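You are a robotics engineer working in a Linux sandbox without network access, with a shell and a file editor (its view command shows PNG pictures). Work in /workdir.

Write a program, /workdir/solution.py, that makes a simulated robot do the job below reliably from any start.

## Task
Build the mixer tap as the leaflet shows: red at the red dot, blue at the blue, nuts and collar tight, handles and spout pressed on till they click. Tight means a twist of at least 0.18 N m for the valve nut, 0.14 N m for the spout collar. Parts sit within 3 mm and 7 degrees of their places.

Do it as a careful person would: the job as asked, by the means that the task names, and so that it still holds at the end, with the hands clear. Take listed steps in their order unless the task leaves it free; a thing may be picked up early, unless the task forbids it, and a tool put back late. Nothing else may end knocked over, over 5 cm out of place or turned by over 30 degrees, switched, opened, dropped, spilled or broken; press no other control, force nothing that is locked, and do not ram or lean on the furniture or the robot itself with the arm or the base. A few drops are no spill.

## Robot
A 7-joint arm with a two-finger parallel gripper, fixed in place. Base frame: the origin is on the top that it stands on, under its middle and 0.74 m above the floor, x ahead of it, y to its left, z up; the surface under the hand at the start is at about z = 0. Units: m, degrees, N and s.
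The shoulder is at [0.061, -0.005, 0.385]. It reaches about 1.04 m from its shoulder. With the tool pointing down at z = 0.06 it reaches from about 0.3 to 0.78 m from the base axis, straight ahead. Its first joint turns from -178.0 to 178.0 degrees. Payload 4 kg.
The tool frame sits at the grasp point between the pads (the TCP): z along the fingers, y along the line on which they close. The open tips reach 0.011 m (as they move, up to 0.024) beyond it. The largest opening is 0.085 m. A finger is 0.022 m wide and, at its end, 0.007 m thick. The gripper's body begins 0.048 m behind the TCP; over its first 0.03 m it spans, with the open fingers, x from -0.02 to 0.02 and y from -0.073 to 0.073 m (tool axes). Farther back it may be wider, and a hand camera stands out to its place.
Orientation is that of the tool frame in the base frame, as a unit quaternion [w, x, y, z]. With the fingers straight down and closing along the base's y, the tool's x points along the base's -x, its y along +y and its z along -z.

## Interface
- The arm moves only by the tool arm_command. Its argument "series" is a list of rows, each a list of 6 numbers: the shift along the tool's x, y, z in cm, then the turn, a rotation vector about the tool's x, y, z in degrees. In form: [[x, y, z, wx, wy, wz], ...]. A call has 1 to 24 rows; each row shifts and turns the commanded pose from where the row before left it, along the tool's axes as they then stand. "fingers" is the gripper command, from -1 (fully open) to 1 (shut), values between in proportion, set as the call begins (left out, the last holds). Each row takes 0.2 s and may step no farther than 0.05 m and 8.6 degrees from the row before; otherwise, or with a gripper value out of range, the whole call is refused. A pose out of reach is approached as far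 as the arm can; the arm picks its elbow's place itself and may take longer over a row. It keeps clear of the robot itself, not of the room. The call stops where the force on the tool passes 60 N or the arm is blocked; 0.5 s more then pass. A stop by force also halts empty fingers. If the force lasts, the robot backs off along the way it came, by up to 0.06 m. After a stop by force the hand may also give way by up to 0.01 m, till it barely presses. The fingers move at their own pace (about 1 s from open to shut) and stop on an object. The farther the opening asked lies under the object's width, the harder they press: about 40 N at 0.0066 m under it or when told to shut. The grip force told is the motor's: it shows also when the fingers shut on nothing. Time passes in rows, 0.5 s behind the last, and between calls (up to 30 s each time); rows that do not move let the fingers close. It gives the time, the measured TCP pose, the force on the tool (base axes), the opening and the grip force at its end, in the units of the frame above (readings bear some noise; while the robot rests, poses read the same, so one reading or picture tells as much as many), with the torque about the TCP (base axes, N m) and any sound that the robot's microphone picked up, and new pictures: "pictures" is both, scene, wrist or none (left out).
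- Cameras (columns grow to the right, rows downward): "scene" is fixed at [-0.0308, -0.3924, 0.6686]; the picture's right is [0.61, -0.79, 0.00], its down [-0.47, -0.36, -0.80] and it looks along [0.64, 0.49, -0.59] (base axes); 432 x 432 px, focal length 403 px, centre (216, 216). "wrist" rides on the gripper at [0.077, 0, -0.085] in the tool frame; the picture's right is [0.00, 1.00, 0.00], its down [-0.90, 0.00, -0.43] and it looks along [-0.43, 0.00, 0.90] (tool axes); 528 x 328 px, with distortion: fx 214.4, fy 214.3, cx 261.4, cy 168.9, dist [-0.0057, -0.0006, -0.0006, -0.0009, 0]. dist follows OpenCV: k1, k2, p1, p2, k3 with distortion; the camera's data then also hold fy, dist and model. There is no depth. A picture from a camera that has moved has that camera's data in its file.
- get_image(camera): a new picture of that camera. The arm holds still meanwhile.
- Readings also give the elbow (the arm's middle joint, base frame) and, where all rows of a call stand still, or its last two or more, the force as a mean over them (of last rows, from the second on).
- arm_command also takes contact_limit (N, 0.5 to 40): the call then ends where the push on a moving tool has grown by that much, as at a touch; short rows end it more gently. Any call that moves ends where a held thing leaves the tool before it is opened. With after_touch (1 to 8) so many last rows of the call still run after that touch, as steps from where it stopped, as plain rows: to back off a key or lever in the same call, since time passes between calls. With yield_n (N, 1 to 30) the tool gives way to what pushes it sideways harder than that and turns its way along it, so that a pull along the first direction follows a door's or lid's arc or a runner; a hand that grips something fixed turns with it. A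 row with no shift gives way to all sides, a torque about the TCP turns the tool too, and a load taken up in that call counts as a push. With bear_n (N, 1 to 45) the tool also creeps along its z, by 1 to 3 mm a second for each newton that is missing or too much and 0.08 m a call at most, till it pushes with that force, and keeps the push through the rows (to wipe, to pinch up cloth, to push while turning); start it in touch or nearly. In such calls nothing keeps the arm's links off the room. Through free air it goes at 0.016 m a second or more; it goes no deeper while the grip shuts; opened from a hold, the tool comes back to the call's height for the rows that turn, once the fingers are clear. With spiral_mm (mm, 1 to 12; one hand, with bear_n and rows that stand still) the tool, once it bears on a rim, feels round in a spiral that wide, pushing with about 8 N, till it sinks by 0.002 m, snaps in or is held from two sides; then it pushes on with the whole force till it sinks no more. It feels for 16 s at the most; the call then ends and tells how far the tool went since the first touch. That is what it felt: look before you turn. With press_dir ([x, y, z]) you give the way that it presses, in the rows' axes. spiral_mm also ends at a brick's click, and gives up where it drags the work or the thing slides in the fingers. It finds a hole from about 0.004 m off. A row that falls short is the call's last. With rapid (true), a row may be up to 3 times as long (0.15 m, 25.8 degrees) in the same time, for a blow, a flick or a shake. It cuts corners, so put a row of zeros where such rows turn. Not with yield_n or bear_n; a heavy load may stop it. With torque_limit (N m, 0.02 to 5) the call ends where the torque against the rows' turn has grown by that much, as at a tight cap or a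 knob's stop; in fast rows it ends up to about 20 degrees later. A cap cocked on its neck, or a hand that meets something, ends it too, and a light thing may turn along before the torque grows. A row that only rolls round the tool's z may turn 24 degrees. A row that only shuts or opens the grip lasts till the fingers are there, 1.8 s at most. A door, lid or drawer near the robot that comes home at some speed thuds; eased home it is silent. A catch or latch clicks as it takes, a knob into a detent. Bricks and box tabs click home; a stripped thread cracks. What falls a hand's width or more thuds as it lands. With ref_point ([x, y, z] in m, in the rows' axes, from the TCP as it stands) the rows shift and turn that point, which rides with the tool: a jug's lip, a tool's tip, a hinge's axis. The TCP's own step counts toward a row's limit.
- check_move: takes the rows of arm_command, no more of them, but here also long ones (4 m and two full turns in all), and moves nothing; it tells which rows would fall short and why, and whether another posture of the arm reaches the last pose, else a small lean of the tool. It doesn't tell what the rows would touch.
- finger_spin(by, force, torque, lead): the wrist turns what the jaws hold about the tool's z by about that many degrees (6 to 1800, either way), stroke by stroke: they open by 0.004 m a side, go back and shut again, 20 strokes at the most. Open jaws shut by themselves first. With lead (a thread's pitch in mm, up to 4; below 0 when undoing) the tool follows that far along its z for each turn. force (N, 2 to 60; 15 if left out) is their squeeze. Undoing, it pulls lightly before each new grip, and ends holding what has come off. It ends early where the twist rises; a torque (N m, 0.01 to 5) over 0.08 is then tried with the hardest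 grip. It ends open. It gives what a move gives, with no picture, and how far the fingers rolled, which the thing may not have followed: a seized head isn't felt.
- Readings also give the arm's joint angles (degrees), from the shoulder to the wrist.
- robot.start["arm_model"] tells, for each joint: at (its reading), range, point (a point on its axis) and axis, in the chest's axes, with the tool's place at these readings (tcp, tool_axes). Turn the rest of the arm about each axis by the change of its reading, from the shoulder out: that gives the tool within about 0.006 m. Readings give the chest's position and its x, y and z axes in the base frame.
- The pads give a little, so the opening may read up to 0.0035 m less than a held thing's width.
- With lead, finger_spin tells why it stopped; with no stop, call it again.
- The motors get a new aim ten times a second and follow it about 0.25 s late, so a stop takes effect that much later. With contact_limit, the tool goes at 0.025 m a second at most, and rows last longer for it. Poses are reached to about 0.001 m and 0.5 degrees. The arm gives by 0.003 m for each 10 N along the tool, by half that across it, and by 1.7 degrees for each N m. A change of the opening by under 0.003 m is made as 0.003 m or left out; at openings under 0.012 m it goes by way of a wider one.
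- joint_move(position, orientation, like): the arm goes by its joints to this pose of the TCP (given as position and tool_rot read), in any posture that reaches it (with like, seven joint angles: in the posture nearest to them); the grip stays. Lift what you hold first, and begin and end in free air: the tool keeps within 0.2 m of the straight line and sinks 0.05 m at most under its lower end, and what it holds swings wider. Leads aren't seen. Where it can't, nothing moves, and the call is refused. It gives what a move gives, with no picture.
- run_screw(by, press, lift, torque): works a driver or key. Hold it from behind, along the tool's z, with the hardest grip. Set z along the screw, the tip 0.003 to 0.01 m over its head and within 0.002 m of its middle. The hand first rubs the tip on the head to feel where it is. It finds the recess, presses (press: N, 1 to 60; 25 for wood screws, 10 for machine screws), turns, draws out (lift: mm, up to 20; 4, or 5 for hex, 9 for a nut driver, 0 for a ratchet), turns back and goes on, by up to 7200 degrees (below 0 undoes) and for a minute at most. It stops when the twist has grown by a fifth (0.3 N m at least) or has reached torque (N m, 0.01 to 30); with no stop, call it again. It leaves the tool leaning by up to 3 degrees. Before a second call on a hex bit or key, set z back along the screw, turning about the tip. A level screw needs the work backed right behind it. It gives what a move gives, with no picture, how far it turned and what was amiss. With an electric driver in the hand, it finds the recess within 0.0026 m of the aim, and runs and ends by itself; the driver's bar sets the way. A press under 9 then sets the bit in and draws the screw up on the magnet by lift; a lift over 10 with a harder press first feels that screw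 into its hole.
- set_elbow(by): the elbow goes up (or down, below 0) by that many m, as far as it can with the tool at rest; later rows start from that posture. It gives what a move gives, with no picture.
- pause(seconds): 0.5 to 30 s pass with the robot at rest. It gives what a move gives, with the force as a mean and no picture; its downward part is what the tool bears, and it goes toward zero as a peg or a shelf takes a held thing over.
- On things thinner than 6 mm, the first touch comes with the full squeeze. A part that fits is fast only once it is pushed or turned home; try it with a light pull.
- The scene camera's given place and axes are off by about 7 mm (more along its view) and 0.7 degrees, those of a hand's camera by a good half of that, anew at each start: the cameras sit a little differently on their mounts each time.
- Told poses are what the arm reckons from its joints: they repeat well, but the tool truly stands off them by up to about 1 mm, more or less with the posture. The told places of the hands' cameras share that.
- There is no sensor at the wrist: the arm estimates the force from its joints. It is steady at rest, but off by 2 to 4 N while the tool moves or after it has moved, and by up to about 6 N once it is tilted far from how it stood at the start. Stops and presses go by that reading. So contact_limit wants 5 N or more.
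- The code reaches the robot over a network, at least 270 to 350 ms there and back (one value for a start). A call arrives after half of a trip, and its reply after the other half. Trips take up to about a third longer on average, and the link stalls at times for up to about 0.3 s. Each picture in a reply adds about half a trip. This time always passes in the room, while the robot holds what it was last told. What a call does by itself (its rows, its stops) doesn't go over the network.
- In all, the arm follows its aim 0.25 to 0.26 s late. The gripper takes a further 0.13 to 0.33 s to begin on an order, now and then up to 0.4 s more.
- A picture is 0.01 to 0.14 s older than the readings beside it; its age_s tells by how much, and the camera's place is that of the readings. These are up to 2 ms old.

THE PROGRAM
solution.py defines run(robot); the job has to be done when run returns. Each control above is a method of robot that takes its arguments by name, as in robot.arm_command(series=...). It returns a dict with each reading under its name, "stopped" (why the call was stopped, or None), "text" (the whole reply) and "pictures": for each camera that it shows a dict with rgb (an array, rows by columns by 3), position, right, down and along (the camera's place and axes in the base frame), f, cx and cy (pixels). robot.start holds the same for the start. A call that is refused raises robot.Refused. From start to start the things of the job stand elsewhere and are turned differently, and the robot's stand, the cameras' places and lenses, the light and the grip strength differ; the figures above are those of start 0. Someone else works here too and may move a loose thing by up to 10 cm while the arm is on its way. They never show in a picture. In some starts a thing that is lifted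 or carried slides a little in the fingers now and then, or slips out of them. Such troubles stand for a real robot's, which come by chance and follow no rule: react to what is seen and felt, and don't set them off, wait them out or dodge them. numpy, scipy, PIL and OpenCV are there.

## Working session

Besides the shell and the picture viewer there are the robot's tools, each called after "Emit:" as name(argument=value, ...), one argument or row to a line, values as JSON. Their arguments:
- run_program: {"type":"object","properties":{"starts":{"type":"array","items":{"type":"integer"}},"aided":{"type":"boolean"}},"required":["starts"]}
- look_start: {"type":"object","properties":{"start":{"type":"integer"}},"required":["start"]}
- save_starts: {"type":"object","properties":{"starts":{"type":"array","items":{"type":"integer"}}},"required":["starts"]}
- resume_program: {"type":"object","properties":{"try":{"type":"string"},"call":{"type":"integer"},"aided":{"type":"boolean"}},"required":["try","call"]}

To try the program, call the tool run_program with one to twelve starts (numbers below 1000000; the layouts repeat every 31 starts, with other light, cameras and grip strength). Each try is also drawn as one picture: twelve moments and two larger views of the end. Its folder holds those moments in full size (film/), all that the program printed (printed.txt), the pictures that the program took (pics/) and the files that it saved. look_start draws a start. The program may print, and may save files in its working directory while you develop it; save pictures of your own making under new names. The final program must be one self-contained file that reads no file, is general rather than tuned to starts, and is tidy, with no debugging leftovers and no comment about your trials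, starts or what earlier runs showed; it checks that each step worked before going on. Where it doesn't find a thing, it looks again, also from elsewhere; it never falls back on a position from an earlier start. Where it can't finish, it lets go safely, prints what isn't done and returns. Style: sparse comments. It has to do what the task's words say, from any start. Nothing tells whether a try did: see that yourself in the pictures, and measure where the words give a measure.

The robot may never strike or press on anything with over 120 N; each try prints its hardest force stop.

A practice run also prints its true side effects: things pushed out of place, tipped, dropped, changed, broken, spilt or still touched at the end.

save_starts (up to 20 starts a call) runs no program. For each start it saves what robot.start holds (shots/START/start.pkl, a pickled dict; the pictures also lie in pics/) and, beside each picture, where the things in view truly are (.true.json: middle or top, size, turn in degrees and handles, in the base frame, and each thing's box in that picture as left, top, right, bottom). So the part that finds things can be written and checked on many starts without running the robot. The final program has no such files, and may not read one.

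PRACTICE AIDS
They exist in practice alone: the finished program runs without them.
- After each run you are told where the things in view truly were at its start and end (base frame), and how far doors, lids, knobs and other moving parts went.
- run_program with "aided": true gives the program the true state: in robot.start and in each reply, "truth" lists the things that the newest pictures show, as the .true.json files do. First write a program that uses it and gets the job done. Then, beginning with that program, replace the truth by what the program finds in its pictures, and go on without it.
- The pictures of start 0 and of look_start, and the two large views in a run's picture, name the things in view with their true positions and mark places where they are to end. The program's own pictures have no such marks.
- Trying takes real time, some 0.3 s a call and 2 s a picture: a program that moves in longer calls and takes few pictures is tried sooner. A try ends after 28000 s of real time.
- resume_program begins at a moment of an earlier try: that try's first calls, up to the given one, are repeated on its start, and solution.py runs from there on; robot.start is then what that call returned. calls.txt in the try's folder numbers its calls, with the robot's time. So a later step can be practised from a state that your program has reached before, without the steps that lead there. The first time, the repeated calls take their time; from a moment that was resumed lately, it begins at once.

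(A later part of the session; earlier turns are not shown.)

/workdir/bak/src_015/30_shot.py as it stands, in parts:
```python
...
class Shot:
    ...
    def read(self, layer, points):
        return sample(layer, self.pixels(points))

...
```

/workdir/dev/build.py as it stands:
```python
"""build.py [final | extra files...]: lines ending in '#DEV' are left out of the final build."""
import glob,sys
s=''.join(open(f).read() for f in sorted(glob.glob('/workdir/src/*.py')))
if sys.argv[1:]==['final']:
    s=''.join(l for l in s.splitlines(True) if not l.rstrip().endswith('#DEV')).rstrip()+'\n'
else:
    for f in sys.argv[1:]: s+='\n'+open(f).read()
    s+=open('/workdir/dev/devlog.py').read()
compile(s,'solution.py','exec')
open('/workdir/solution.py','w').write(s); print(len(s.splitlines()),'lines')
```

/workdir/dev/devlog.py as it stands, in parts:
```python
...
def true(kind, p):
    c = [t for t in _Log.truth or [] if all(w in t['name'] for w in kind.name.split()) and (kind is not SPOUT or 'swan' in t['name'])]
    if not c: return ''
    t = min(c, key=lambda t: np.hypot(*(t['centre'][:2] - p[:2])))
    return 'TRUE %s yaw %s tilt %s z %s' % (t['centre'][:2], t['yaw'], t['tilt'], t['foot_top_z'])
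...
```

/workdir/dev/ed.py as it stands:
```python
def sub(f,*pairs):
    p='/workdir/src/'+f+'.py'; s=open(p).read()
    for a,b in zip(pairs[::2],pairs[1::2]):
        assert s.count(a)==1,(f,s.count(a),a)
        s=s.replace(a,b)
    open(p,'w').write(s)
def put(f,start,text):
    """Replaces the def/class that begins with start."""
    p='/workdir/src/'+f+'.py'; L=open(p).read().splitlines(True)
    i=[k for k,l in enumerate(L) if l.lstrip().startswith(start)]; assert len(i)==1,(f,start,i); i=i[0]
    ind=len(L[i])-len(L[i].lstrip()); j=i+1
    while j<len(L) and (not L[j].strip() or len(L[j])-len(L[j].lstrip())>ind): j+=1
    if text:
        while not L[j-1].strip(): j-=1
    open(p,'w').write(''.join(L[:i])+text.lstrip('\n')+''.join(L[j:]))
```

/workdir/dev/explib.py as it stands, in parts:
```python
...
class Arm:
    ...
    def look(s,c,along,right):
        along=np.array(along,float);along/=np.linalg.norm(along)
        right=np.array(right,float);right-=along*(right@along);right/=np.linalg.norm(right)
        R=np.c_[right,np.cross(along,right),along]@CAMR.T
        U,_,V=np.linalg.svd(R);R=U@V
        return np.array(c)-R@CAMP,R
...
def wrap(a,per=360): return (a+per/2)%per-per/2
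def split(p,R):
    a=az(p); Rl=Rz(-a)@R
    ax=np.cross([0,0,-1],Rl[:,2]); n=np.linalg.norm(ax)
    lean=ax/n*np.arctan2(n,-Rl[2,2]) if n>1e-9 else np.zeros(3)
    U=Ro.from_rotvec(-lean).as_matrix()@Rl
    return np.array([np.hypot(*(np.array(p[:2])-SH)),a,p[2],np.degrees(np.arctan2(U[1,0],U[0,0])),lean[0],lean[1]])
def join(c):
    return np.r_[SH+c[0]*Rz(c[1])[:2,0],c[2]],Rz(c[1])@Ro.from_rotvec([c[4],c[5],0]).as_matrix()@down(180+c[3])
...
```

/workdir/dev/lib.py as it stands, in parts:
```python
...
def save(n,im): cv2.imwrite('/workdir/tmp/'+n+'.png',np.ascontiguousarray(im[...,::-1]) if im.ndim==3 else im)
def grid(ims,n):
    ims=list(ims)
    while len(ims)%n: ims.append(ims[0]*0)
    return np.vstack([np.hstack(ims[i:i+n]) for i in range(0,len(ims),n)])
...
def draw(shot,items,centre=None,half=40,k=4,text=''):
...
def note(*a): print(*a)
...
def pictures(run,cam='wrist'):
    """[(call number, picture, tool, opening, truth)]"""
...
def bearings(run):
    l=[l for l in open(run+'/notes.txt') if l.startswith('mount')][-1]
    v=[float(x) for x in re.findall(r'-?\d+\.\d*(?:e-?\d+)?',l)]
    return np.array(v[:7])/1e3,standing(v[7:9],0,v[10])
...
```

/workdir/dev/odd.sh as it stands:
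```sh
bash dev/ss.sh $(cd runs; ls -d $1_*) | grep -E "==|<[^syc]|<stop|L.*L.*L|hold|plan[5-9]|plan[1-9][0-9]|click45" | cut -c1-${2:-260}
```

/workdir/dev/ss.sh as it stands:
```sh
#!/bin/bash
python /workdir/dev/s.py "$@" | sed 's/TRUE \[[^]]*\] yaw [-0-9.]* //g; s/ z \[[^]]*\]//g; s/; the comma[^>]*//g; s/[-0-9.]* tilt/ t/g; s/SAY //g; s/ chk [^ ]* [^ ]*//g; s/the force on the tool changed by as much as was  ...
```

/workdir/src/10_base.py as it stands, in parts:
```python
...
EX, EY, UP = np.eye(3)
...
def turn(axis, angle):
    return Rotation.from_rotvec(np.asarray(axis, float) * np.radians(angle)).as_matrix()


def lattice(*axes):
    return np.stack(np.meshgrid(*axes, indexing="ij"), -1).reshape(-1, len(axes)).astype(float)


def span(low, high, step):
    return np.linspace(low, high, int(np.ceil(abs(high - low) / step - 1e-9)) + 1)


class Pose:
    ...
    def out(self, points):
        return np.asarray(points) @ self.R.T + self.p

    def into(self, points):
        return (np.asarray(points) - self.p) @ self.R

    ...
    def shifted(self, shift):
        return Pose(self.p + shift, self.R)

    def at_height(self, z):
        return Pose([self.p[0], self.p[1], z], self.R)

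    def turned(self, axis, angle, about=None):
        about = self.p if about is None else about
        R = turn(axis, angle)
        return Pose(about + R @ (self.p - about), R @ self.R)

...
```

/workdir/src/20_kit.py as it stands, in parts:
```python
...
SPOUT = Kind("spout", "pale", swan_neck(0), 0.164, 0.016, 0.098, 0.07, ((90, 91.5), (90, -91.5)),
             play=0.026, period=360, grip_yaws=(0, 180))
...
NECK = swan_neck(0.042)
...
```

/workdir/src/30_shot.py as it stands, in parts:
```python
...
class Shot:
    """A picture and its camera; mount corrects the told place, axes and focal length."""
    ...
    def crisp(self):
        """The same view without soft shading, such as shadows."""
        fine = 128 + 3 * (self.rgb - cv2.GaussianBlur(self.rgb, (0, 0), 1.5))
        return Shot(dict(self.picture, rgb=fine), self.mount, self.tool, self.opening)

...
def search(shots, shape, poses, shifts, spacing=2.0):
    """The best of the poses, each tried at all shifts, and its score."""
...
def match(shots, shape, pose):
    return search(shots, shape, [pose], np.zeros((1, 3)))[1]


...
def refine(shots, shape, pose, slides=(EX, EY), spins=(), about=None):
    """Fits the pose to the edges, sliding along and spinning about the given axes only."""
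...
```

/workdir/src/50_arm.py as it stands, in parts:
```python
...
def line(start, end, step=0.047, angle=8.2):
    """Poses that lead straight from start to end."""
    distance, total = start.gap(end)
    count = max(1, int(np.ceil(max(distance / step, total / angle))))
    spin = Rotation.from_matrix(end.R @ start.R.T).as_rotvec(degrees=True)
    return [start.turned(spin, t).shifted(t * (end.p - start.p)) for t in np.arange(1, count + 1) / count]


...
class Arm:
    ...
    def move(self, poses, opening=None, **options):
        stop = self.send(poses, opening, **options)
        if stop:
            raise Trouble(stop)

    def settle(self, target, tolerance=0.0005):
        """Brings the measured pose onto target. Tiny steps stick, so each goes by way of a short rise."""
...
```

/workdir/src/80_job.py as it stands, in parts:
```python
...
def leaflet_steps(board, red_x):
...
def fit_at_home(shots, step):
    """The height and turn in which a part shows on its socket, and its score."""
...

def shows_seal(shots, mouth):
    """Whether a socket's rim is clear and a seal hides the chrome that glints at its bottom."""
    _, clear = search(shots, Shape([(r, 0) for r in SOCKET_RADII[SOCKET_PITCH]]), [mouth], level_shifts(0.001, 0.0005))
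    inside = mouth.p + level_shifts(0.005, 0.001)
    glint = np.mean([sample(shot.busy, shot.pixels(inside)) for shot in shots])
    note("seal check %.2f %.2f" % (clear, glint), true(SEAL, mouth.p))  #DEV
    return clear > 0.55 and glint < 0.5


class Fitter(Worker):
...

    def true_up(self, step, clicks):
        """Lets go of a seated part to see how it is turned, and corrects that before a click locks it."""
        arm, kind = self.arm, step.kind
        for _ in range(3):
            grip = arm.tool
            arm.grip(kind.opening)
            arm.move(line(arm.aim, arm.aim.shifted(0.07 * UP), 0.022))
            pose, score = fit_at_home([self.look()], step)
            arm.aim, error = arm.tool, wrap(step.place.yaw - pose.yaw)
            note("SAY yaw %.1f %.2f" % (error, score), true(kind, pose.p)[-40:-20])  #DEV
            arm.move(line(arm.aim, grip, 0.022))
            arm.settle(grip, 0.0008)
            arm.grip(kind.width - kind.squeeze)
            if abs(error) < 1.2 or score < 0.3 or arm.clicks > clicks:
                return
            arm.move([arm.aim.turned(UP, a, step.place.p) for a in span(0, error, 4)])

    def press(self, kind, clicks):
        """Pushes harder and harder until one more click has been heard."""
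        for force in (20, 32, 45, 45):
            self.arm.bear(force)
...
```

```bash
cd /workdir && cat > tmp/yaw.py <<'E'
exec(open('/workdir/dev/lib.py').read())
import os
ims=[]; data=[]
if not os.path.exists('tmp/yawdata.pkl'):
  for r in sorted(glob.glob('/workdir/runs/03[6-9]_*')+glob.glob('/workdir/runs/04[1-3]_*')):
    if not os.path.exists(r+'/log.pkl') or 'SAY yaw' not in open(r+'/notes.txt').read(): continue
    mount,board=bearings(r)
    L=open(r+'/notes.txt').read().splitlines()
    ns=[int(L[i-1].split()[0][1:]) for i,l in enumerate(L) if l.startswith('SAY yaw')]
    n0=[int(L[i-1].split()[0][1:]) for i,l in enumerate(L) if l.startswith('in hand')][-1]
    data.append((r[-11:],mount,board,ns,[x for x in pictures(r) if x[0]>=n0]))
  pickle.dump([(a,b,(c.p,c.R),d,[(n,p,(t.p,t.R),w,tr) for n,p,t,w,tr in e]) for a,b,c,d,e in data],open('tmp/yawdata.pkl','wb'))
for run,mount,board,ns,P in pickle.load(open('tmp/yawdata.pkl','rb')):
    board=Pose(*board); step=leaflet_steps(board,0.075)[-1]
    for n,p,t,w,tr in P:
        if n in ns:
            t=Pose(*t)
            s=Shot(p,mount,t,w); T=[x for x in tr if 'swan' in x['name']][0]
            o=[]
            for sh in (s,s.crisp()):
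                pose,sc=fit_at_home([sh],step); o.append('%5.1f %.2f'%(wrap(pose.yaw-step.place.yaw),sc))
                q=refine([sh],NECK,pose,(UP,),(UP,EX,EY),pose.p+0.015*UP); o.append('tilt: %5.1f %.2f t%.1f'%(wrap(q.yaw-step.place.yaw),match([sh],NECK,q),q.tilt))
            print(run,n,'cam %4d'%round(wrap(t.yaw-step.place.yaw)),'true %5.1f'%wrap(T['yaw']-board.yaw),T['tilt'],'%5.1f %5.1f'%tuple(step.place.into(T['centre'])[:2]*1e3),'|',' | '.join(o))
            if n==ns[0]: ims.append(draw(s,[(NECK,pose)],pose.out([0.04,0,0.13]),110,1.5,run))
save('a',grid(ims[-12:],4))
E
python tmp/yaw.py
```

```text
036_start14 535 cam -180 true   2.2 3  48.4   1.3 |   2.8 0.69 | tilt:   2.2 0.79 t7.2 |   2.7 0.62 | tilt:   2.1 0.76 t8.0
036_start14 542 cam  177 true   1.2 3  48.4   0.3 |  -0.1 0.66 | tilt:   0.2 0.74 t7.3 |  -0.2 0.57 | tilt:   0.2 0.73 t7.0
036_start29 562 cam -180 true  -0.1 3  48.7  -0.7 |  -1.0 0.70 | tilt:  -0.0 0.76 t7.8 |  -0.6 0.58 | tilt:   0.6 0.74 t8.0
036_start43 596 cam -180 true   0.9 3  48.4  -0.3 |   1.7 0.79 | tilt:   0.5 0.77 t7.5 |   1.7 0.75 | tilt:   0.9 0.78 t8.6
036_start43 604 cam  178 true  -0.1 3  47.7  -1.0 |   0.2 0.80 | tilt:   0.4 0.80 t8.6 |   0.1 0.70 | tilt:   0.3 0.80 t9.1
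036_start44 530 cam    0 true   2.0 3  48.9   0.3 |   1.2 0.40 | tilt:   1.8 0.42 t1.5 |   0.3 0.36 | tilt:   0.9 0.39 t0.2
036_start61 544 cam    0 true   2.9 3  48.4   2.2 |   1.8 0.38 | tilt:   2.0 0.47 t1.3 |   2.1 0.35 | tilt:   1.9 0.44 t1.6
036_start61 550 cam   -2 true   1.9 3  49.1   1.5 |   1.4 0.36 | tilt:   2.1 0.46 t0.7 |   0.2 0.38 | tilt:  -0.0 0.44 t1.3
036_start84 598 cam  180 true   4.1 3  48.9   3.0 |   2.8 0.51 | tilt:   3.0 0.53 t0.3 |   2.8 0.59 | tilt:   2.4 0.64 t1.9
036_start84 604 cam  177 true   0.1 3  48.9  -0.0 |  -1.5 0.50 | tilt:  -0.7 0.49 t0.5 |  -1.5 0.57 | tilt:  -0.2 0.59 t0.4
036_start84 610 cam  179 true   1.1 3  48.9  -0.0 |  -1.1 0.51 | tilt:  -3.1 0.61 t4.4 |  -1.2 0.60 | tilt:   0.4 0.73 t0.8
037_start62 477 cam -180 true  -0.9 3  48.3  -1.6 |  -0.9 0.61 | tilt:  -1.1 0.68 t6.3 |  -0.9 0.54 | tilt:  -1.1 0.71 t6.7
037_start64 649 cam  180 true  -1.0 3  48.7   0.6 |  -0.2 0.70 | tilt:  -1.0 0.82 t7.9 |  -0.2 0.69 | tilt:  -0.9 0.84 t8.4
037_start65 548 cam -180 true  -0.0 3  48.3   1.4 |   1.3 0.56 | tilt:   0.4 0.78 t7.8 |   1.4 0.60 | tilt:   0.3 0.77 t8.6
037_start65 554 cam  179 true  -0.0 3  48.3   0.4 |   0.8 0.60 | tilt:   0.1 0.77 t8.2 |   0.7 0.59 | tilt:   0.2 0.76 t8.8
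037_start66 741 cam  180 true  -3.0 3  49.0  -1.5 |  -1.8 0.60 | tilt:  -2.5 0.69 t6.9 |  -1.7 0.52 | tilt:  -2.5 0.70 t7.9
037_start66 747 cam -178 true  -1.0 3  49.0  -0.5 |  -0.3 0.61 | tilt:  -1.1 0.65 t7.4 |  -0.2 0.51 | tilt:  -1.1 0.65 t8.3
037_start80 575 cam    0 true   3.1 3  48.5   2.0 |   2.3 0.57 | tilt:   2.9 0.69 t0.7 |   2.2 0.63 | tilt:   2.8 0.65 t0.7
037_start80 581 cam   -2 true   2.1 3  48.5   1.0 |   1.3 0.58 | tilt:   2.0 0.66 t0.5 |   0.7 0.54 | tilt:   1.2 0.60 t0.4
037_start80 587 cam   -4 true   2.1 3  48.5   1.0 |   1.3 0.62 | tilt:   1.0 0.63 t1.0 |   0.0 0.57 | tilt:   0.8 0.60 t0.4
039_start67 454 cam -180 true   1.0 3  48.6   0.8 |   1.2 0.79 | tilt:   0.5 0.81 t8.0 |   1.4 0.67 | tilt:   0.6 0.80 t9.1
039_start68 643 cam -180 true  -0.9 3  47.8  -0.9 |  -0.5 0.70 | tilt:  -0.8 0.78 t8.5 |  -0.5 0.57 | tilt:  -0.5 0.76 t9.1
039_start69 543 cam    0 true   3.1 3  48.5   2.1 |   1.9 0.49 | tilt:   1.6 0.55 t1.0 |   0.7 0.46 | tilt:   1.4 0.45 t0.8
039_start69 550 cam   -2 true   1.1 3  48.5   1.1 |   0.9 0.52 | tilt:   1.1 0.56 t0.4 |   0.7 0.46 | tilt:   1.0 0.48 t0.5
039_start70 533 cam  179 true  -1.0 3  48.7  -0.9 |  -0.9 0.75 | tilt:  -1.0 0.76 t7.9 |  -0.9 0.65 | tilt:  -1.1 0.78 t8.9
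039_start71 521 cam    0 true   3.0 3  48.2   2.7 |   3.4 0.45 | tilt:   3.7 0.43 t0.2 |   3.1 0.44 | tilt:   3.5 0.43 t0.3
039_start71 527 cam   -3 true   0.0 3  48.2  -0.3 |   0.0 0.46 | tilt:   0.6 0.45 t0.3 |  -0.9 0.39 | tilt:  -0.6 0.43 t0.4
039_start83 498 cam   -1 true  -3.0 3  49.1  -3.3 |  -4.2 0.49 | tilt:  -4.1 0.51 t0.4 |  -4.2 0.46 | tilt:  -4.0 0.53 t0.8
039_start83 504 cam    4 true  -0.0 3  49.1  -0.4 |  -0.4 0.54 | tilt:  -0.5 0.59 t0.8 |  -0.4 0.51 | tilt:  -1.0 0.49 t0.3
041_start72 532 cam -180 true   1.1 3  50.0  -0.2 |  -1.1 0.60 | tilt:   1.2 0.71 t8.3 |  -1.1 0.59 | tilt:   1.2 0.69 t9.1
041_start73 620 cam  180 true  -0.9 3  49.2  -0.8 |  -0.8 0.75 | tilt:  -0.3 0.81 t8.0 |  -0.7 0.69 | tilt:  -0.3 0.83 t8.5
041_start74 571 cam  180 true   3.0 3  49.1   2.5 |   2.7 0.62 | tilt:   3.1 0.68 t8.6 |   2.7 0.49 | tilt:   2.0 0.64 t9.6
041_start74 577 cam  177 true   2.0 3  49.1   1.1 |   1.2 0.56 | tilt:   2.5 0.60 t6.6 |   1.1 0.44 | tilt:   2.3 0.59 t8.3
041_start74 583 cam  176 true   1.0 3  49.1   1.1 |   0.5 0.54 | tilt:   1.6 0.56 t6.2 |   0.4 0.46 | tilt:   1.3 0.57 t7.3
041_start76 660 cam -180 true  -0.9 3  48.2  -1.6 |  -2.9 0.57 | tilt:  -0.8 0.73 t6.3 |  -2.7 0.49 | tilt:  -0.8 0.74 t7.3
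041_start76 667 cam -177 true   0.1 3  48.2   0.4 |  -0.3 0.68 | tilt:  -0.2 0.70 t5.7 |  -0.3 0.60 | tilt:   0.0 0.68 t6.6
041_start77 561 cam    0 true   1.1 3  49.5  -0.6 |   0.0 0.47 | tilt:   0.7 0.48 t1.1 |  -0.2 0.37 | tilt:   0.1 0.37 t0.1
043_start75 505 cam    0 true   3.0 3  48.2   2.0 |   3.3 0.37 | tilt:   3.0 0.48 t1.5 |   3.3 0.35 | tilt:   3.1 0.41 t1.7
043_start75 511 cam   -3 true   1.0 3  48.2  -0.8 |   0.7 0.36 | tilt:   0.8 0.37 t0.1 |   0.6 0.33 | tilt:   0.9 0.35 t0.5
043_start79 746 cam -180 true   2.2 3  48.7   0.8 |   0.9 0.75 | tilt:   1.6 0.80 t7.4 |   0.8 0.70 | tilt:   0.8 0.82 t7.2
043_start81 577 cam  180 true  -2.8 3  48.7  -2.5 |  -1.1 0.65 | tilt:  -3.2 0.77 t7.4 |  -1.3 0.64 | tilt:  -3.1 0.78 t7.9
043_start82 499 cam -180 true   3.0 3  48.8   2.1 |   2.0 0.72 | tilt:   3.6 0.79 t8.0 |   0.5 0.70 | tilt:   1.2 0.80 t7.4
043_start82 505 cam  178 true   2.0 3  48.8   1.1 |   0.7 0.70 | tilt:   1.9 0.79 t7.6 |   0.6 0.62 | tilt:   2.0 0.77 t8.5
043_start85 526 cam  180 true   0.1 3  48.3  -1.7 |  -1.6 0.62 | tilt:  -0.2 0.74 t6.8 |  -1.7 0.57 | tilt:  -0.1 0.73 t7.7
043_start85 535 cam -179 true   0.1 3  48.3  -0.7 |  -0.2 0.67 | tilt:   0.7 0.76 t7.4 |  -0.4 0.51 | tilt:   0.7 0.74 t8.1
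```

View /workdir/tmp/a.png

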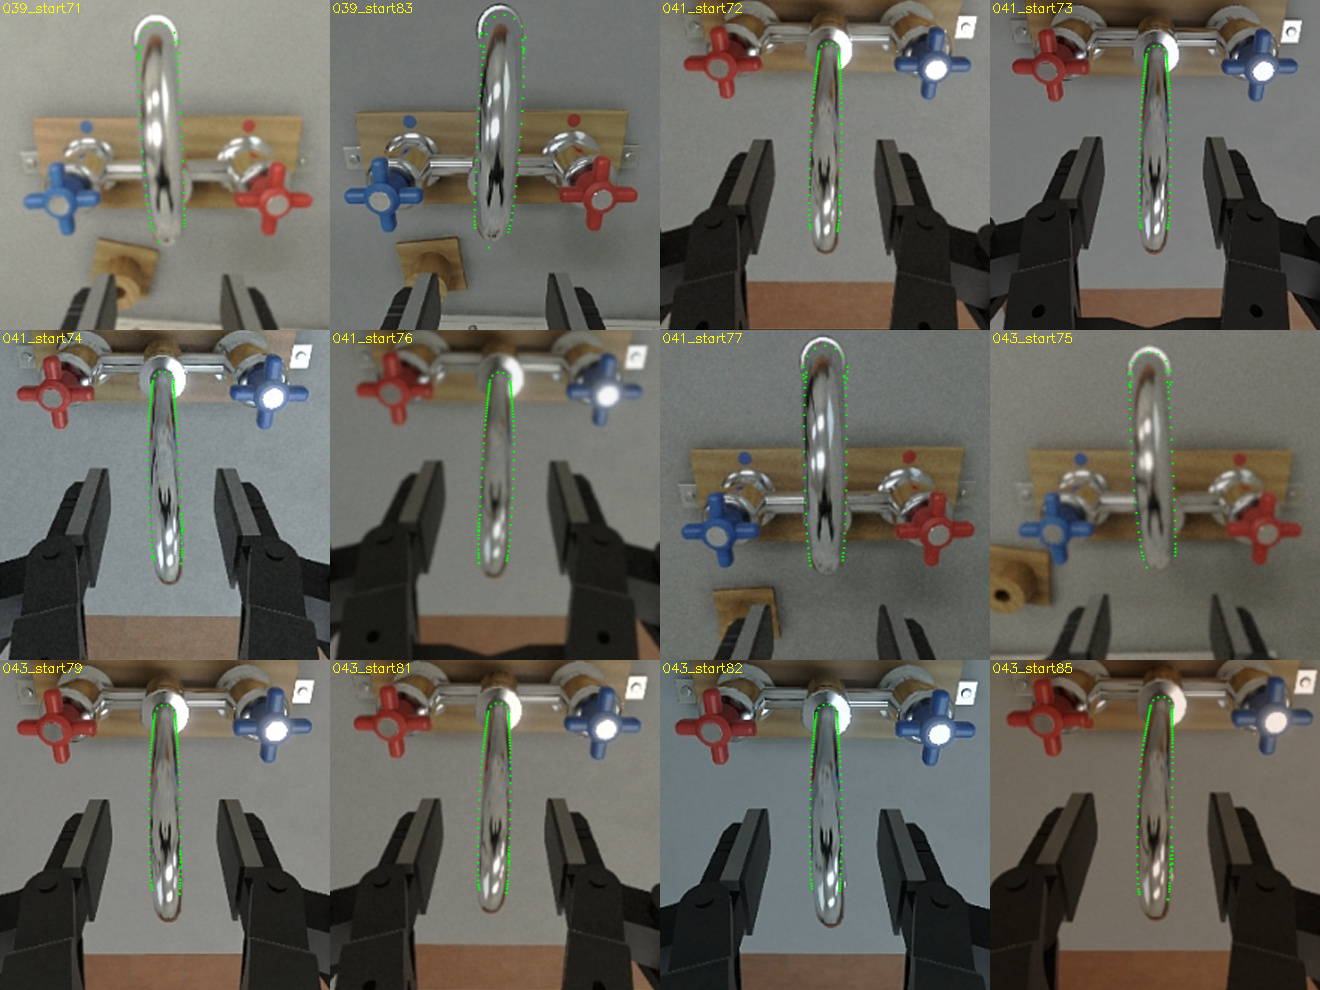

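```bash
cd /workdir && cat > tmp/yaw2.py <<'E'
exec(open('/workdir/dev/lib.py').read())
E=[]
def fit(shots,step,sag,slides,spin2=False):
    home=step.place.at_height(step.home)
    poses=[home@Pose(R=turn(UP,yaw)@turn(EY,sag)@turn(EX,lean)) for yaw,lean in lattice(span(-12,12,1),span(-1.5,1.5,0.5))]
    pose,_=search(shots,NECK,poses,np.zeros((1,3)))
    pose=refine(shots,NECK,pose,slides,(UP,pose.R[:,0])+((pose.R[:,1],) if spin2 else ()))
    return pose,match(shots,NECK,pose)
for run,mount,board,ns,P in pickle.load(open('tmp/yawdata.pkl','rb')):
    board=Pose(*board); step=leaflet_steps(board,0.075)[-1]
    for n,p,t,w,tr in P:
        if n in ns:
            t=Pose(*t)
            s=Shot(p,mount,t,w); T=[x for x in tr if 'swan' in x['name']][0]
            c=s.crisp()
            F=[fit_at_home([s],step),fit([s],step,3,(UP,)),fit([s],step,3,(UP,),True),fit([s,c],step,3,(UP,),True),fit([s],step,0,(UP,),True)]
            e=[wrap(p.yaw-step.place.yaw)-wrap(T['yaw']-board.yaw) for p,_ in F]; E.append(e)
            print(run,n,'cam %4d'%round(wrap(t.yaw-step.place.yaw)),' | '.join('%5.1f %.2f'%(a,f[1]) for a,f in zip(e,F)))
print(np.std(E,0),np.mean(E,0),np.abs(E).max(0))
E
python tmp/yaw2.py
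```

```text
036_start14 535 cam -180   0.6 0.69 |  -0.0 0.79 |  -0.0 0.79 |  -0.0 0.79 |  -0.1 0.79
036_start14 542 cam  177  -1.3 0.66 |  -0.1 0.73 |   0.2 0.75 |   0.3 0.74 |   0.4 0.75
036_start29 562 cam -180  -0.9 0.70 |   0.1 0.79 |  -0.0 0.77 |   0.1 0.76 |   0.0 0.77
036_start43 596 cam -180   0.8 0.79 |   0.1 0.83 |  -0.6 0.78 |  -0.3 0.78 |  -0.3 0.78
036_start43 604 cam  178   0.3 0.80 |   0.3 0.83 |   0.5 0.82 |   0.5 0.82 |   0.5 0.82
036_start44 530 cam    0  -0.8 0.40 |   0.4 0.54 |   0.4 0.51 |   0.4 0.52 |  -0.2 0.44
036_start61 544 cam    0  -1.0 0.38 |  -0.6 0.46 |  -0.6 0.47 |  -0.6 0.49 |  -0.5 0.46
036_start61 550 cam   -2  -0.5 0.36 |  -1.1 0.41 |  -1.2 0.43 |  -1.2 0.45 |   0.3 0.46
036_start84 598 cam  180  -1.3 0.51 |  -0.8 0.54 |  -1.3 0.52 |  -1.4 0.54 |   2.7 0.57
036_start84 604 cam  177  -1.6 0.50 |   0.5 0.56 |  -5.0 0.71 |  -0.3 0.61 |   0.3 0.53
036_start84 610 cam  179  -2.2 0.51 |  -1.4 0.58 |  -0.6 0.62 |   0.9 0.67 |  -0.7 0.62
037_start62 477 cam -180  -0.0 0.61 |   0.1 0.68 |  -0.2 0.69 |  -0.2 0.70 |  -0.2 0.69
037_start64 649 cam  180   0.8 0.70 |   0.0 0.82 |   0.0 0.82 |   0.1 0.83 |   0.0 0.82
037_start65 548 cam -180   1.3 0.56 |   0.3 0.77 |   0.4 0.78 |   0.4 0.78 |   0.4 0.78
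037_start65 554 cam  179   0.8 0.60 |  -0.1 0.76 |   0.1 0.78 |   0.1 0.78 |   0.1 0.78
037_start66 741 cam  180   1.3 0.60 |   0.8 0.68 |   0.5 0.69 |   0.5 0.70 |   0.5 0.69
037_start66 747 cam -178   0.7 0.61 |   0.3 0.66 |  -0.1 0.66 |  -0.1 0.66 |  -0.1 0.66
037_start80 575 cam    0  -0.8 0.57 |  -1.5 0.62 |  -1.3 0.62 |  -0.8 0.58 |  -0.2 0.68
037_start80 581 cam   -2  -0.8 0.58 |  -1.2 0.60 |  -1.5 0.58 |  -0.5 0.58 |  -0.1 0.66
037_start80 587 cam   -4  -0.8 0.62 |   0.4 0.59 |   0.4 0.58 |   0.5 0.64 |  -0.1 0.66
039_start67 454 cam -180   0.2 0.79 |  -0.2 0.84 |  -0.6 0.82 |  -0.5 0.81 |  -0.6 0.82
039_start68 643 cam -180   0.4 0.70 |   0.4 0.77 |   0.0 0.80 |   0.2 0.79 |   0.0 0.80
039_start69 543 cam    0  -1.2 0.49 |   0.0 0.47 |   0.4 0.51 |   0.1 0.48 |  -0.6 0.56
039_start69 550 cam   -2  -0.2 0.52 |  -1.4 0.54 |  -1.6 0.51 |   0.9 0.50 |   0.1 0.56
039_start70 533 cam  179   0.0 0.75 |  -0.3 0.80 |  -0.0 0.77 |  -0.1 0.77 |  -0.0 0.77
039_start71 521 cam    0   0.4 0.45 |   2.5 0.38 |   2.6 0.38 |   1.5 0.37 |   2.3 0.45
039_start71 527 cam   -3   0.0 0.46 |   1.0 0.42 |   1.2 0.40 |   1.1 0.41 |   0.5 0.45
039_start83 498 cam   -1  -1.1 0.49 |  -0.3 0.55 |  -0.3 0.56 |  -0.3 0.54 |  -0.6 0.57
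039_start83 504 cam    4  -0.4 0.54 |  -1.1 0.58 |  -0.8 0.60 |   0.3 0.50 |  -0.6 0.59
041_start72 532 cam -180  -2.2 0.60 |  -0.8 0.74 |   0.0 0.72 |   0.0 0.71 |   0.0 0.72
041_start73 620 cam  180   0.1 0.75 |   0.3 0.82 |   0.4 0.82 |   0.6 0.82 |   0.6 0.81
041_start74 571 cam  180  -0.4 0.62 |  -0.5 0.70 |  -0.0 0.68 |   0.0 0.66 |   0.0 0.68
041_start74 577 cam  177  -0.8 0.56 |  -0.3 0.68 |   0.1 0.66 |   0.2 0.64 |   0.2 0.66
041_start74 583 cam  176  -0.5 0.54 |  -0.1 0.63 |   0.2 0.64 |   0.3 0.61 |   0.2 0.64
041_start76 660 cam -180  -2.0 0.57 |  -0.1 0.73 |   0.1 0.73 |   0.1 0.73 |   0.1 0.73
041_start76 667 cam -177  -0.4 0.68 |   0.0 0.71 |  -0.3 0.70 |  -0.2 0.69 |  -0.3 0.70
041_start77 561 cam    0  -1.1 0.47 |   0.0 0.55 |   0.1 0.56 |   1.5 0.32 |  -0.7 0.46
043_start75 505 cam    0   0.2 0.37 |  -1.0 0.46 |  -1.1 0.49 |  -1.5 0.35 |  -1.6 0.53
043_start75 511 cam   -3  -0.4 0.36 |  -1.2 0.49 |  -1.2 0.44 |   0.4 0.40 |  -1.8 0.52
043_start79 746 cam -180  -1.2 0.75 |  -0.9 0.83 |  -0.5 0.81 |  -0.5 0.81 |  -0.6 0.81
043_start81 577 cam  180   1.8 0.65 |   0.0 0.77 |  -0.3 0.78 |  -0.3 0.79 |  -0.3 0.78
043_start82 499 cam -180  -1.0 0.72 |  -0.2 0.81 |   0.5 0.80 |   0.5 0.77 |   0.5 0.80
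043_start82 505 cam  178  -1.3 0.70 |  -0.6 0.80 |  -0.1 0.79 |  -0.1 0.78 |  -0.1 0.79
043_start85 526 cam  180  -1.7 0.62 |  -0.7 0.73 |  -0.4 0.76 |  -0.3 0.74 |  -0.3 0.75
043_start85 535 cam -179  -0.4 0.67 |  -0.2 0.77 |   0.6 0.76 |   0.6 0.75 |   0.6 0.76
[0.9325 0.7282 1.0269 0.6249 0.7345] [-0.4099 -0.1951 -0.2471  0.0629 -0.005 ] [2.2458 2.5306 5.0211 1.5189 2.728 ]
```

```bash
cd /workdir && cat > tmp/e.py <<'E'
exec(open('/workdir/dev/ed.py').read())
sub('80_job','''def shows_seal(shots, mouth):''','''def fit_unlatched_spout(shot, step):
    """The pose of the spout before its click, when it sags towards its outlet and may lean aside, and its score."""
    shots, home = [shot, shot.crisp()], step.place.at_height(step.home)
    poses = [home @ Pose(R=turn(UP, yaw) @ turn(EY, 3) @ turn(EX, lean))
             for yaw, lean in lattice(span(-20, 20, 1), span(-1.5, 1.5, 0.5))]
    pose = refine(shots, NECK, search(shots, NECK, poses, np.zeros((1, 3)))[0], (UP,), (UP, EX, EY))
    return pose, match([shot], NECK, pose)


def shows_seal(shots, mouth):''')
put('80_job','def true_up','''
    def true_up(self, step, clicks):
        """Lets go of the seated spout to see how it is turned, and corrects that before a click locks it."""
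        arm = self.arm
        for _ in range(3):
            grip = arm.tool
            arm.grip(SPOUT.opening)
            arm.move(line(arm.aim, arm.aim.shifted(0.07 * UP), 0.022))
            pose, score = fit_unlatched_spout(self.look(), step)
            arm.aim, error = arm.tool, wrap(step.place.yaw - pose.yaw)
            note("SAY yaw %.1f %.2f" % (error, score), true(SPOUT, pose.p)[-40:-20])  #DEV
            arm.move(line(arm.aim, grip, 0.022))
            arm.settle(grip, 0.0008)
            arm.grip(SPOUT.width - SPOUT.squeeze)
            if score < 0.25 or arm.clicks > clicks:
                return
            arm.move([arm.aim.turned(UP, a, step.place.p) for a in span(0, error, 4)])
            if abs(error) < 1.5:
                return
''')
E
python tmp/e.py; python dev/build.py
cat > tmp/yaw3.py <<'E'
exec(open('/workdir/dev/lib.py').read())
E=[]
for run,mount,board,ns,P in pickle.load(open('tmp/yawdata.pkl','rb')):
    board=Pose(*board); step=leaflet_steps(board,0.075)[-1]
    for n,p,t,w,tr in P:
        if n in ns:
            T=[x for x in tr if 'swan' in x['name']][0]; t0=time.time()
            pose,sc=fit_unlatched_spout(Shot(p,mount,Pose(*t),w),step)
            E.append((wrap(pose.yaw-step.place.yaw)-wrap(T['yaw']-board.yaw),sc,time.time()-t0))
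E=np.array(E); print(E.std(0),E.min(0),E.max(0))
E
python tmp/yaw3.py
```

```text
1830 lines
[0.6248 0.1445 0.0311] [-1.5148  0.3301  1.2834] [1.5189 0.8121 1.3793]
```

Emit:
run_program(
  starts=[78,81,86,87,88,89],
  aided=true,
)

```text
start 78: the program ran to its end; ended at 888 s after 521 calls; force stops 0; side effects: none; picture: runs/046_start78/film.png
truly, at the start (base frame, m): seat seal middle [0.416, 0.48, 0.007], turned 1.0 degrees; red cartridge middle [0.483, 0.199, 0.027], turned 168.0 degrees; valve shroud middle [0.309, 0.046, 0.014], turned -128.0 degrees; seat seal middle [0.784, 0.091, 0.007], turned -119.0 degrees; blue cartridge middle [0.352, 0.107, 0.027], turned -105.0 degrees; valve shroud middle [0.588, 0.049, 0.014], turned -51.0 degrees; spout bush middle [0.168, 0.284, 0.014], turned 10.0 degrees; valve nut middle [0.262, 0.145, 0.007], turned 69.0 degrees; red tap handle middle [0.351, 0.387, 0.014], turned 74.0 degrees; valve nut middle [0.577, 0.128, 0.007], turned 22.0 degrees; blue tap handle middle [0.699, 0.295, 0.014], turned -2.0 degrees; spout collar middle [0.438, 0.352, 0.007], turned 126.0 degrees; swan spout middle [0.526, 0.42, 0.089], turned -95.0 degrees
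truly, at the end (base frame, m): valve shroud middle [0.535, 0.28, 0.074], turned -107.0 degrees; valve shroud middle [0.385, 0.28, 0.074], turned -21.0 degrees; red tap handle middle [0.385, 0.28, 0.104], turned 91.0 degrees; blue tap handle middle [0.534, 0.279, 0.104], turned 0.0 degrees; spout collar middle [0.46, 0.28, 0.071], turned 55.0 degrees; swan spout middle [0.459, 0.234, 0.129], turned -1.0 degrees; spout block middle [0.573, 0.416, 0.024], turned -5.0 degrees; leaflet middle [0.48, 0.611, 0.133], turned 0.0 degrees
The tap is built.

start 81: the program ran to its end; ended at 972 s after 550 calls; force stops 0; side effects: none; picture: runs/046_start81/film.png
truly, at the start (base frame, m): seat seal middle [0.359, 0.39, 0.007], turned 6.0 degrees; red cartridge middle [0.527, 0.171, 0.027], turned -34.0 degrees; valve shroud middle [0.354, 0.036, 0.014], turned -171.0 degrees; seat seal middle [0.653, 0.224, 0.007], turned 72.0 degrees; blue cartridge middle [0.289, 0.133, 0.027], turned -2.0 degrees; valve shroud middle [0.867, 0.369, 0.014], turned 179.0 degrees; spout bush middle [0.52, 0.11, 0.014], turned -117.0 degrees; valve nut middle [0.279, 0.332, 0.007], turned 131.0 degrees; red tap handle middle [0.285, 0.424, 0.014], turned -93.0 degrees; valve nut middle [0.823, 0.196, 0.007], turned 136.0 degrees; blue tap handle middle [0.758, 0.325, 0.014], turned 101.0 degrees; spout collar middle [0.443, 0.371, 0.007], turned 98.0 degrees; swan spout middle [0.57, 0.399, 0.089], turned -64.0 degrees
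truly, at the end (base frame, m): valve shroud middle [0.436, 0.28, 0.074], turned -141.0 degrees; valve shroud middle [0.585, 0.28, 0.074], turned -75.0 degrees; red tap handle middle [0.435, 0.28, 0.104], turned -90.0 degrees; blue tap handle middle [0.584, 0.279, 0.104], turned 90.0 degrees; spout collar middle [0.51, 0.28, 0.071], turned 76.0 degrees; swan spout middle [0.51, 0.234, 0.129], turned -1.0 degrees; spout block middle [0.612, 0.419, 0.024], turned 25.0 degrees; leaflet middle [0.554, 0.597, 0.133], turned 2.0 degrees
Trying the seal again: the seal is not where it was.
The tap is built.

start 86: the program ran to its end; ended at 920 s after 510 calls; force stops 0; side effects: none; picture: runs/046_start86/film.png
truly, at the start (base frame, m): seat seal middle [0.46, 0.069, 0.007], turned -16.0 degrees; red cartridge middle [0.713, 0.259, 0.027], turned -67.0 degrees; valve shroud middle [0.233, 0.106, 0.014], turned -65.0 degrees; seat seal middle [0.726, 0.324, 0.007], turned 2.0 degrees; blue cartridge middle [0.502, 0.125, 0.027], turned -157.0 degrees; valve shroud middle [0.658, 0.152, 0.014], turned -114.0 degrees; spout bush middle [0.172, 0.232, 0.014], turned 160.0 degrees; valve nut middle [0.136, 0.29, 0.007], turned 80.0 degrees; red tap handle middle [0.3, 0.337, 0.014], turned 26.0 degrees; valve nut middle [0.757, 0.155, 0.007], turned -6.0 degrees; blue tap handle middle [0.661, 0.36, 0.014], turned -106.0 degrees; spout collar middle [0.387, 0.33, 0.007], turned 135.0 degrees; swan spout middle [0.502, 0.347, 0.089], turned -100.0 degrees
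truly, at the end (base frame, m): valve shroud middle [0.536, 0.23, 0.074], turned -66.0 degrees; valve shroud middle [0.385, 0.23, 0.074], turned -85.0 degrees; red tap handle middle [0.385, 0.23, 0.104], turned 1.0 degrees; blue tap handle middle [0.535, 0.23, 0.104], turned -90.0 degrees; spout collar middle [0.46, 0.23, 0.071], turned 95.0 degrees; swan spout middle [0.46, 0.184, 0.129], turned -1.0 degrees; spout block middle [0.549, 0.338, 0.024], turned -10.0 degrees; leaflet middle [0.55, 0.518, 0.133], turned 3.0 degrees
The tap is built.

start 87: the program ran to its end; ended at 1033 s after 587 calls; force stops 0; side effects: none; picture: runs/046_start87/film.png
truly, at the start (base frame, m): seat seal middle [0.433, -0.001, 0.007], turned -144.0 degrees; red cartridge middle [0.798, 0.357, 0.027], turned -20.0 degrees; valve shroud middle [0.31, 0.358, 0.014], turned -73.0 degrees; seat seal middle [0.567, 0.081, 0.007], turned 166.0 degrees; blue cartridge middle [0.245, 0.373, 0.027], turned -71.0 degrees; valve shroud middle [0.482, 0.139, 0.014], turned -10.0 degrees; spout bush middle [0.395, 0.123, 0.014], turned -144.0 degrees; valve nut middle [0.332, 0.013, 0.007], turned 105.0 degrees; red tap handle middle [0.297, 0.17, 0.014], turned 112.0 degrees; valve nut middle [0.767, 0.205, 0.007], turned -153.0 degrees; blue tap handle middle [0.655, 0.377, 0.014], turned -104.0 degrees; spout collar middle [0.308, 0.279, 0.007], turned -38.0 degrees; swan spout middle [0.505, 0.378, 0.089], turned -72.0 degrees
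truly, at the end (base frame, m): valve shroud middle [0.586, 0.23, 0.074], turned -103.0 degrees; valve shroud middle [0.435, 0.23, 0.074], turned -40.0 degrees; red tap handle middle [0.435, 0.23, 0.104], turned 90.0 degrees; blue tap handle middle [0.585, 0.23, 0.104], turned -90.0 degrees; spout collar middle [0.51, 0.23, 0.071], turned -55.0 degrees; swan spout middle [0.509, 0.184, 0.129], turned -1.0 degrees; spout block middle [0.551, 0.391, 0.024], turned 17.0 degrees; leaflet middle [0.497, 0.555, 0.133], turned 1.0 degrees
The tap is built.

start 88: the program ran to its end; ended at 1008 s after 553 calls; force stops 0; side effects: none; picture: runs/046_start88/film.png
truly, at the start (base frame, m): seat seal middle [0.337, 0.051, 0.007], turned 124.0 degrees; red cartridge middle [0.749, 0.213, 0.027], turned -35.0 degrees; valve shroud middle [0.623, 0.071, 0.014], turned 96.0 degrees; seat seal middle [0.829, 0.114, 0.007], turned 100.0 degrees; blue cartridge middle [0.227, 0.257, 0.027], turned -124.0 degrees; valve shroud middle [0.845, 0.178, 0.014], turned -114.0 degrees; spout bush middle [0.481, 0.078, 0.014], turned 1.0 degrees; valve nut middle [0.354, -0.054, 0.007], turned 40.0 degrees; red tap handle middle [0.332, 0.262, 0.014], turned -54.0 degrees; valve nut middle [0.745, -0.032, 0.007], turned 113.0 degrees; blue tap handle middle [0.844, 0.288, 0.014], turned -127.0 degrees; spout collar middle [0.471, 0.27, 0.007], turned -154.0 degrees; swan spout middle [0.646, 0.283, 0.089], turned -76.0 degrees; spout block middle [0.691, 0.294, 0.024], turned 14.0 degrees
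truly, at the end (base frame, m): valve shroud middle [0.486, 0.18, 0.074], turned 96.0 degrees; valve shroud middle [0.635, 0.18, 0.074], turned -124.0 degrees; red tap handle middle [0.485, 0.18, 0.104], turned -89.0 degrees; blue tap handle middle [0.634, 0.18, 0.104], turned -89.0 degrees; spout collar middle [0.56, 0.18, 0.071], turned 176.0 degrees; swan spout middle [0.562, 0.134, 0.129], turned 2.0 degrees; spout block middle [0.693, 0.294, 0.024], turned 15.0 degrees; leaflet middle [0.564, 0.502, 0.133], turned 3.0 degrees
The tap is built.

start 89: the program ran to its end; ended at 1033 s after 585 calls; force stops 0; side effects: none; picture: runs/046_start89/film.png
truly, at the start (base frame, m): seat seal middle [0.227, 0.314, 0.007], turned -174.0 degrees; red cartridge middle [0.701, 0.336, 0.027], turned 159.0 degrees; valve shroud middle [0.317, 0.388, 0.014], turned -81.0 degrees; seat seal middle [0.793, 0.231, 0.007], turned 117.0 degrees; blue cartridge middle [0.335, 0.097, 0.027], turned -39.0 degrees; valve shroud middle [0.602, 0.059, 0.014], turned 19.0 degrees; spout bush middle [0.332, 0.159, 0.014], turned 63.0 degrees; valve nut middle [0.164, 0.074, 0.007], turned -149.0 degrees; red tap handle middle [0.19, 0.231, 0.014], turned -126.0 degrees; valve nut middle [0.676, 0.263, 0.007], turned -166.0 degrees; blue tap handle middle [0.696, 0.396, 0.014], turned 96.0 degrees; spout collar middle [0.32, 0.317, 0.007], turned -75.0 degrees; swan spout middle [0.522, 0.323, 0.089], turned -71.0 degrees
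truly, at the end (base frame, m): valve shroud middle [0.385, 0.23, 0.074], turned -101.0 degrees; valve shroud middle [0.536, 0.23, 0.074], turned 39.0 degrees; red tap handle middle [0.385, 0.23, 0.104], turned -90.0 degrees; blue tap handle middle [0.535, 0.23, 0.104], turned 87.0 degrees; spout collar middle [0.46, 0.23, 0.071], turned -105.0 degrees; swan spout middle [0.46, 0.184, 0.129], turned 0.0 degrees; spout block middle [0.567, 0.337, 0.024], turned 17.0 degrees; leaflet middle [0.576, 0.544, 0.133], turned 1.0 degrees
The tap is built.
```

```bash
cd /workdir; cp -r src bak/src_046; bash dev/odd.sh 046; cat > dev/sp.sh <<'E'
for r in runs/$1_*; do b=$(grep ^mount $r/notes.txt | tail -1 | awk '{printf "%.1f", $(NF-1)}'); echo -n "${r:5} b=$b "; awk '/STEP spout/,0' $r/notes.txt | grep -E "SAY yaw|^check spout|click at|^sight spout" | sed -E 's/SAY yaw ([-0-9.]+) ([0-9.]+).*yaw ([-0-9.]+).*/[e \1 s\2 T\3]/; s/check spout dz [^ ]+ ([^ ]+) TRUE.*yaw ([-0-9.]+).*/chk \1 T\2/; s/click at /c/; s/sight spout.*\] (-?[0-9]+) [0-9.]+ TRUE.*yaw ([-0-9.]+) tilt ([0-9]+).*/sight \1+90 T\2 t\3/' | tr '\n' ' ' | cut -c1-250; done
E
bash dev/sp.sh 046;  awk '/STEP spout/,0' runs/046_start88/notes.txt | tail -24 | cut -c1-200
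```

```text
== 046_start78
== 046_start81
seal: <the seal is not where it was> <close 0 57] yaw  t 0> <close 0 .39] yaw  t 0> T L0.1
blue han: T T L0.0 click45
== 046_start86
seal: T L4.2 L4.9 L0.1
== 046_start87
red cart: plan3.2 T T hold(0.33,0.42@0) T hold(0.33,0.44@0) T L15.8 L-1.0
blue car: T hold(0.44,0.49@0) L-0.8
== 046_start88
red cart: T hold(0.32,0.39@0) T L-0.4
red hand: T L7.6 L10.6 L16.4 L5.1 click20
== 046_start89
red cart: T hold(0.36,0.44@0) L-1.2
046_start78 b=-0.1 sight 174+90 T-95.0 t1 [e 0.5 s0.73 T-1.0] c32 chk 0.59/1.5 T-1.0 
046_start81 b=-0.1 sight -154+90 T-64.0 t1 [e -1.3 s0.77 T2.0] c20 chk 0.55/1.1 T-1.0 
046_start86 b=-0.1 sight 169+90 T-100.0 t1 [e -3.1 s0.76 T3.0] [e -0.9 s0.75 T0.0] c32 chk 0.56/1.7 T-1.0 
046_start87 b=-0.1 sight -164+90 T-72.0 t1 [e -2.2 s0.74 T2.0] [e -2.0 s0.73 T2.0] [e -0.8 s0.71 T0.0] c32 chk 0.50/1.5 T-1.0 
046_start88 b=-0.0 sight -167+90 T-76.0 t1 [e -1.8 s0.75 T2.0] [e -1.1 s0.75 T1.0] c32 chk 0.50/1.2 T2.0 
046_start89 b=-0.2 sight 179+90 T-92.0 t1 [e 2.5 s0.85 T-2.0] [e 1.8 s0.82 T-2.0] [e -0.6 s0.86 T1.0] c32 chk 0.57/0.9 T0.0 
  #534 arm_c series=4 976.2 [0.56,0.1795,0.1675] [0.9,-0.1,0.5] 0.042 0.1 tz -0.18 j[6,47,-24,86,22,52,52] 
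  #535 arm_c series=3 977.7 [0.5597,0.1795,0.1698] [0.4,-0.5,0.2] 0.042 0.0 tz -0.27 j[6,47,-24,86,22,52,52] 
  #536 arm_c series=3 979.2 [0.5608,0.1791,0.1689] [0.8,-0.7,1.2] 0.042 0.0 tz -0.08 j[6,47,-24,86,22,52,52] 
  #537 arm_c series=3 980.7 [0.5594,0.1791,0.1683] [0.5,-0.8,-0.5] 0.042 0.0 tz 0.01 j[6,47,-24,86,22,51,52] 
  #538 arm_c series=1 fingers=0.906 982.5 [0.5594,0.1792,0.1682] [0.5,-0.9,-0.7] 0.016 43.4 tz 0.0 j[6,47,-24,86,22,51,52] 
  #539 arm_c series=2 983.8 [0.5595,0.1792,0.1682] [0.9,-0.4,-0.1] 0.016 44.3 tz 0.03 j[6,47,-23,86,22,51,51] 
  #540 arm_c series=1 fingers=0.012 985.4 [0.5595,0.1792,0.1682] [0.3,-0.5,-0.4] 0.042 0.1 tz 0.02 j[6,47,-23,86,22,51,51] 
  #541 arm_c series=4 987.1 [0.5592,0.1794,0.2389] [1.4,-0.6,-1.9] 0.042 0.0 tz -0.19 j[5,42,-26,82,19,60,53] 
  #542 get_i camera=wrist  
SAY yaw -1.1 0.75 , 0.131] yaw 1.0 til
  #543 arm_c series=4 990.7 [0.5591,0.1792,0.1674] [0.4,-0.8,-0.2] 0.042 0.1 tz 0.07 j[6,47,-23,86,22,51,51] 
  #544 arm_c series=1 fingers=0.906 992.5 [0.5592,0.1791,0.1683] [1.4,-0.6,-0.4] 0.016 43.8 tz 0.11 j[6,47,-23,86,22,51,51] 
  #545 arm_c series=2 993.7 [0.5593,0.1792,0.1682] [0.2,-1.1,1.3] 0.016 44.2 tz 0.16 j[6,47,-23,86,22,51,50] 
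  #546 arm_c series=8 bear_n=20 press_d=[0.0028278925400834713, -5.199802407508171e-05, 0.9999960001519936] 996.2 [0.5604,0.1794,0.1676] [-3.6,-3.0,20.0] 0.016 43.8 tz 0.24 j[7,47,-23,86,22,52,50] 
  #547 arm_c series=8 bear_n=32 press_d=[0.007110698277777666, 0.0012191484378284347, 0.9999739754849067] 998.7 [0.5604,0.183,0.1655] [-7.6,-2.1,31.8] 0.016 43.6 tz 0.11 j[7,48,-23,86,22,51,50] heard:
click at 32
  #548 arm_c series=1 fingers=0.012 1000.7 [0.5603,0.183,0.1655] [0.5,-2.9,-1.3] 0.042 0.0 tz 0.06 j[7,48,-23,86,22,52,50] 
  #549 arm_c series=4 1002.4 [0.5594,0.1787,0.2329] [0.1,-1.5,-1.8] 0.042 0.1 tz -0.1 j[5,42,-25,82,19,60,52] 
  #550 get_i camera=wrist  
  #551 arm_c series=12 1006.2 [0.5603,0.1833,0.2607] [0.1,-2.0,-1.0] 0.042 0.0 tz -0.18 j[19,37,-2,81,2,62,-24] 
  #552 get_i camera=wrist  
check spout dz -3.6 0.50/1.2 TRUE [0.562, 0.134] yaw 2.0 tilt 0 z [0.047, 0.211]
  #553 arm_c series=2 1008.2 [0.5601,0.1831,0.3098] [1.6,-2.3,-2.3] 0.042 0.0 tz -0.19 j[19,34,-2,76,1,69,-24] 
cpu 41
```

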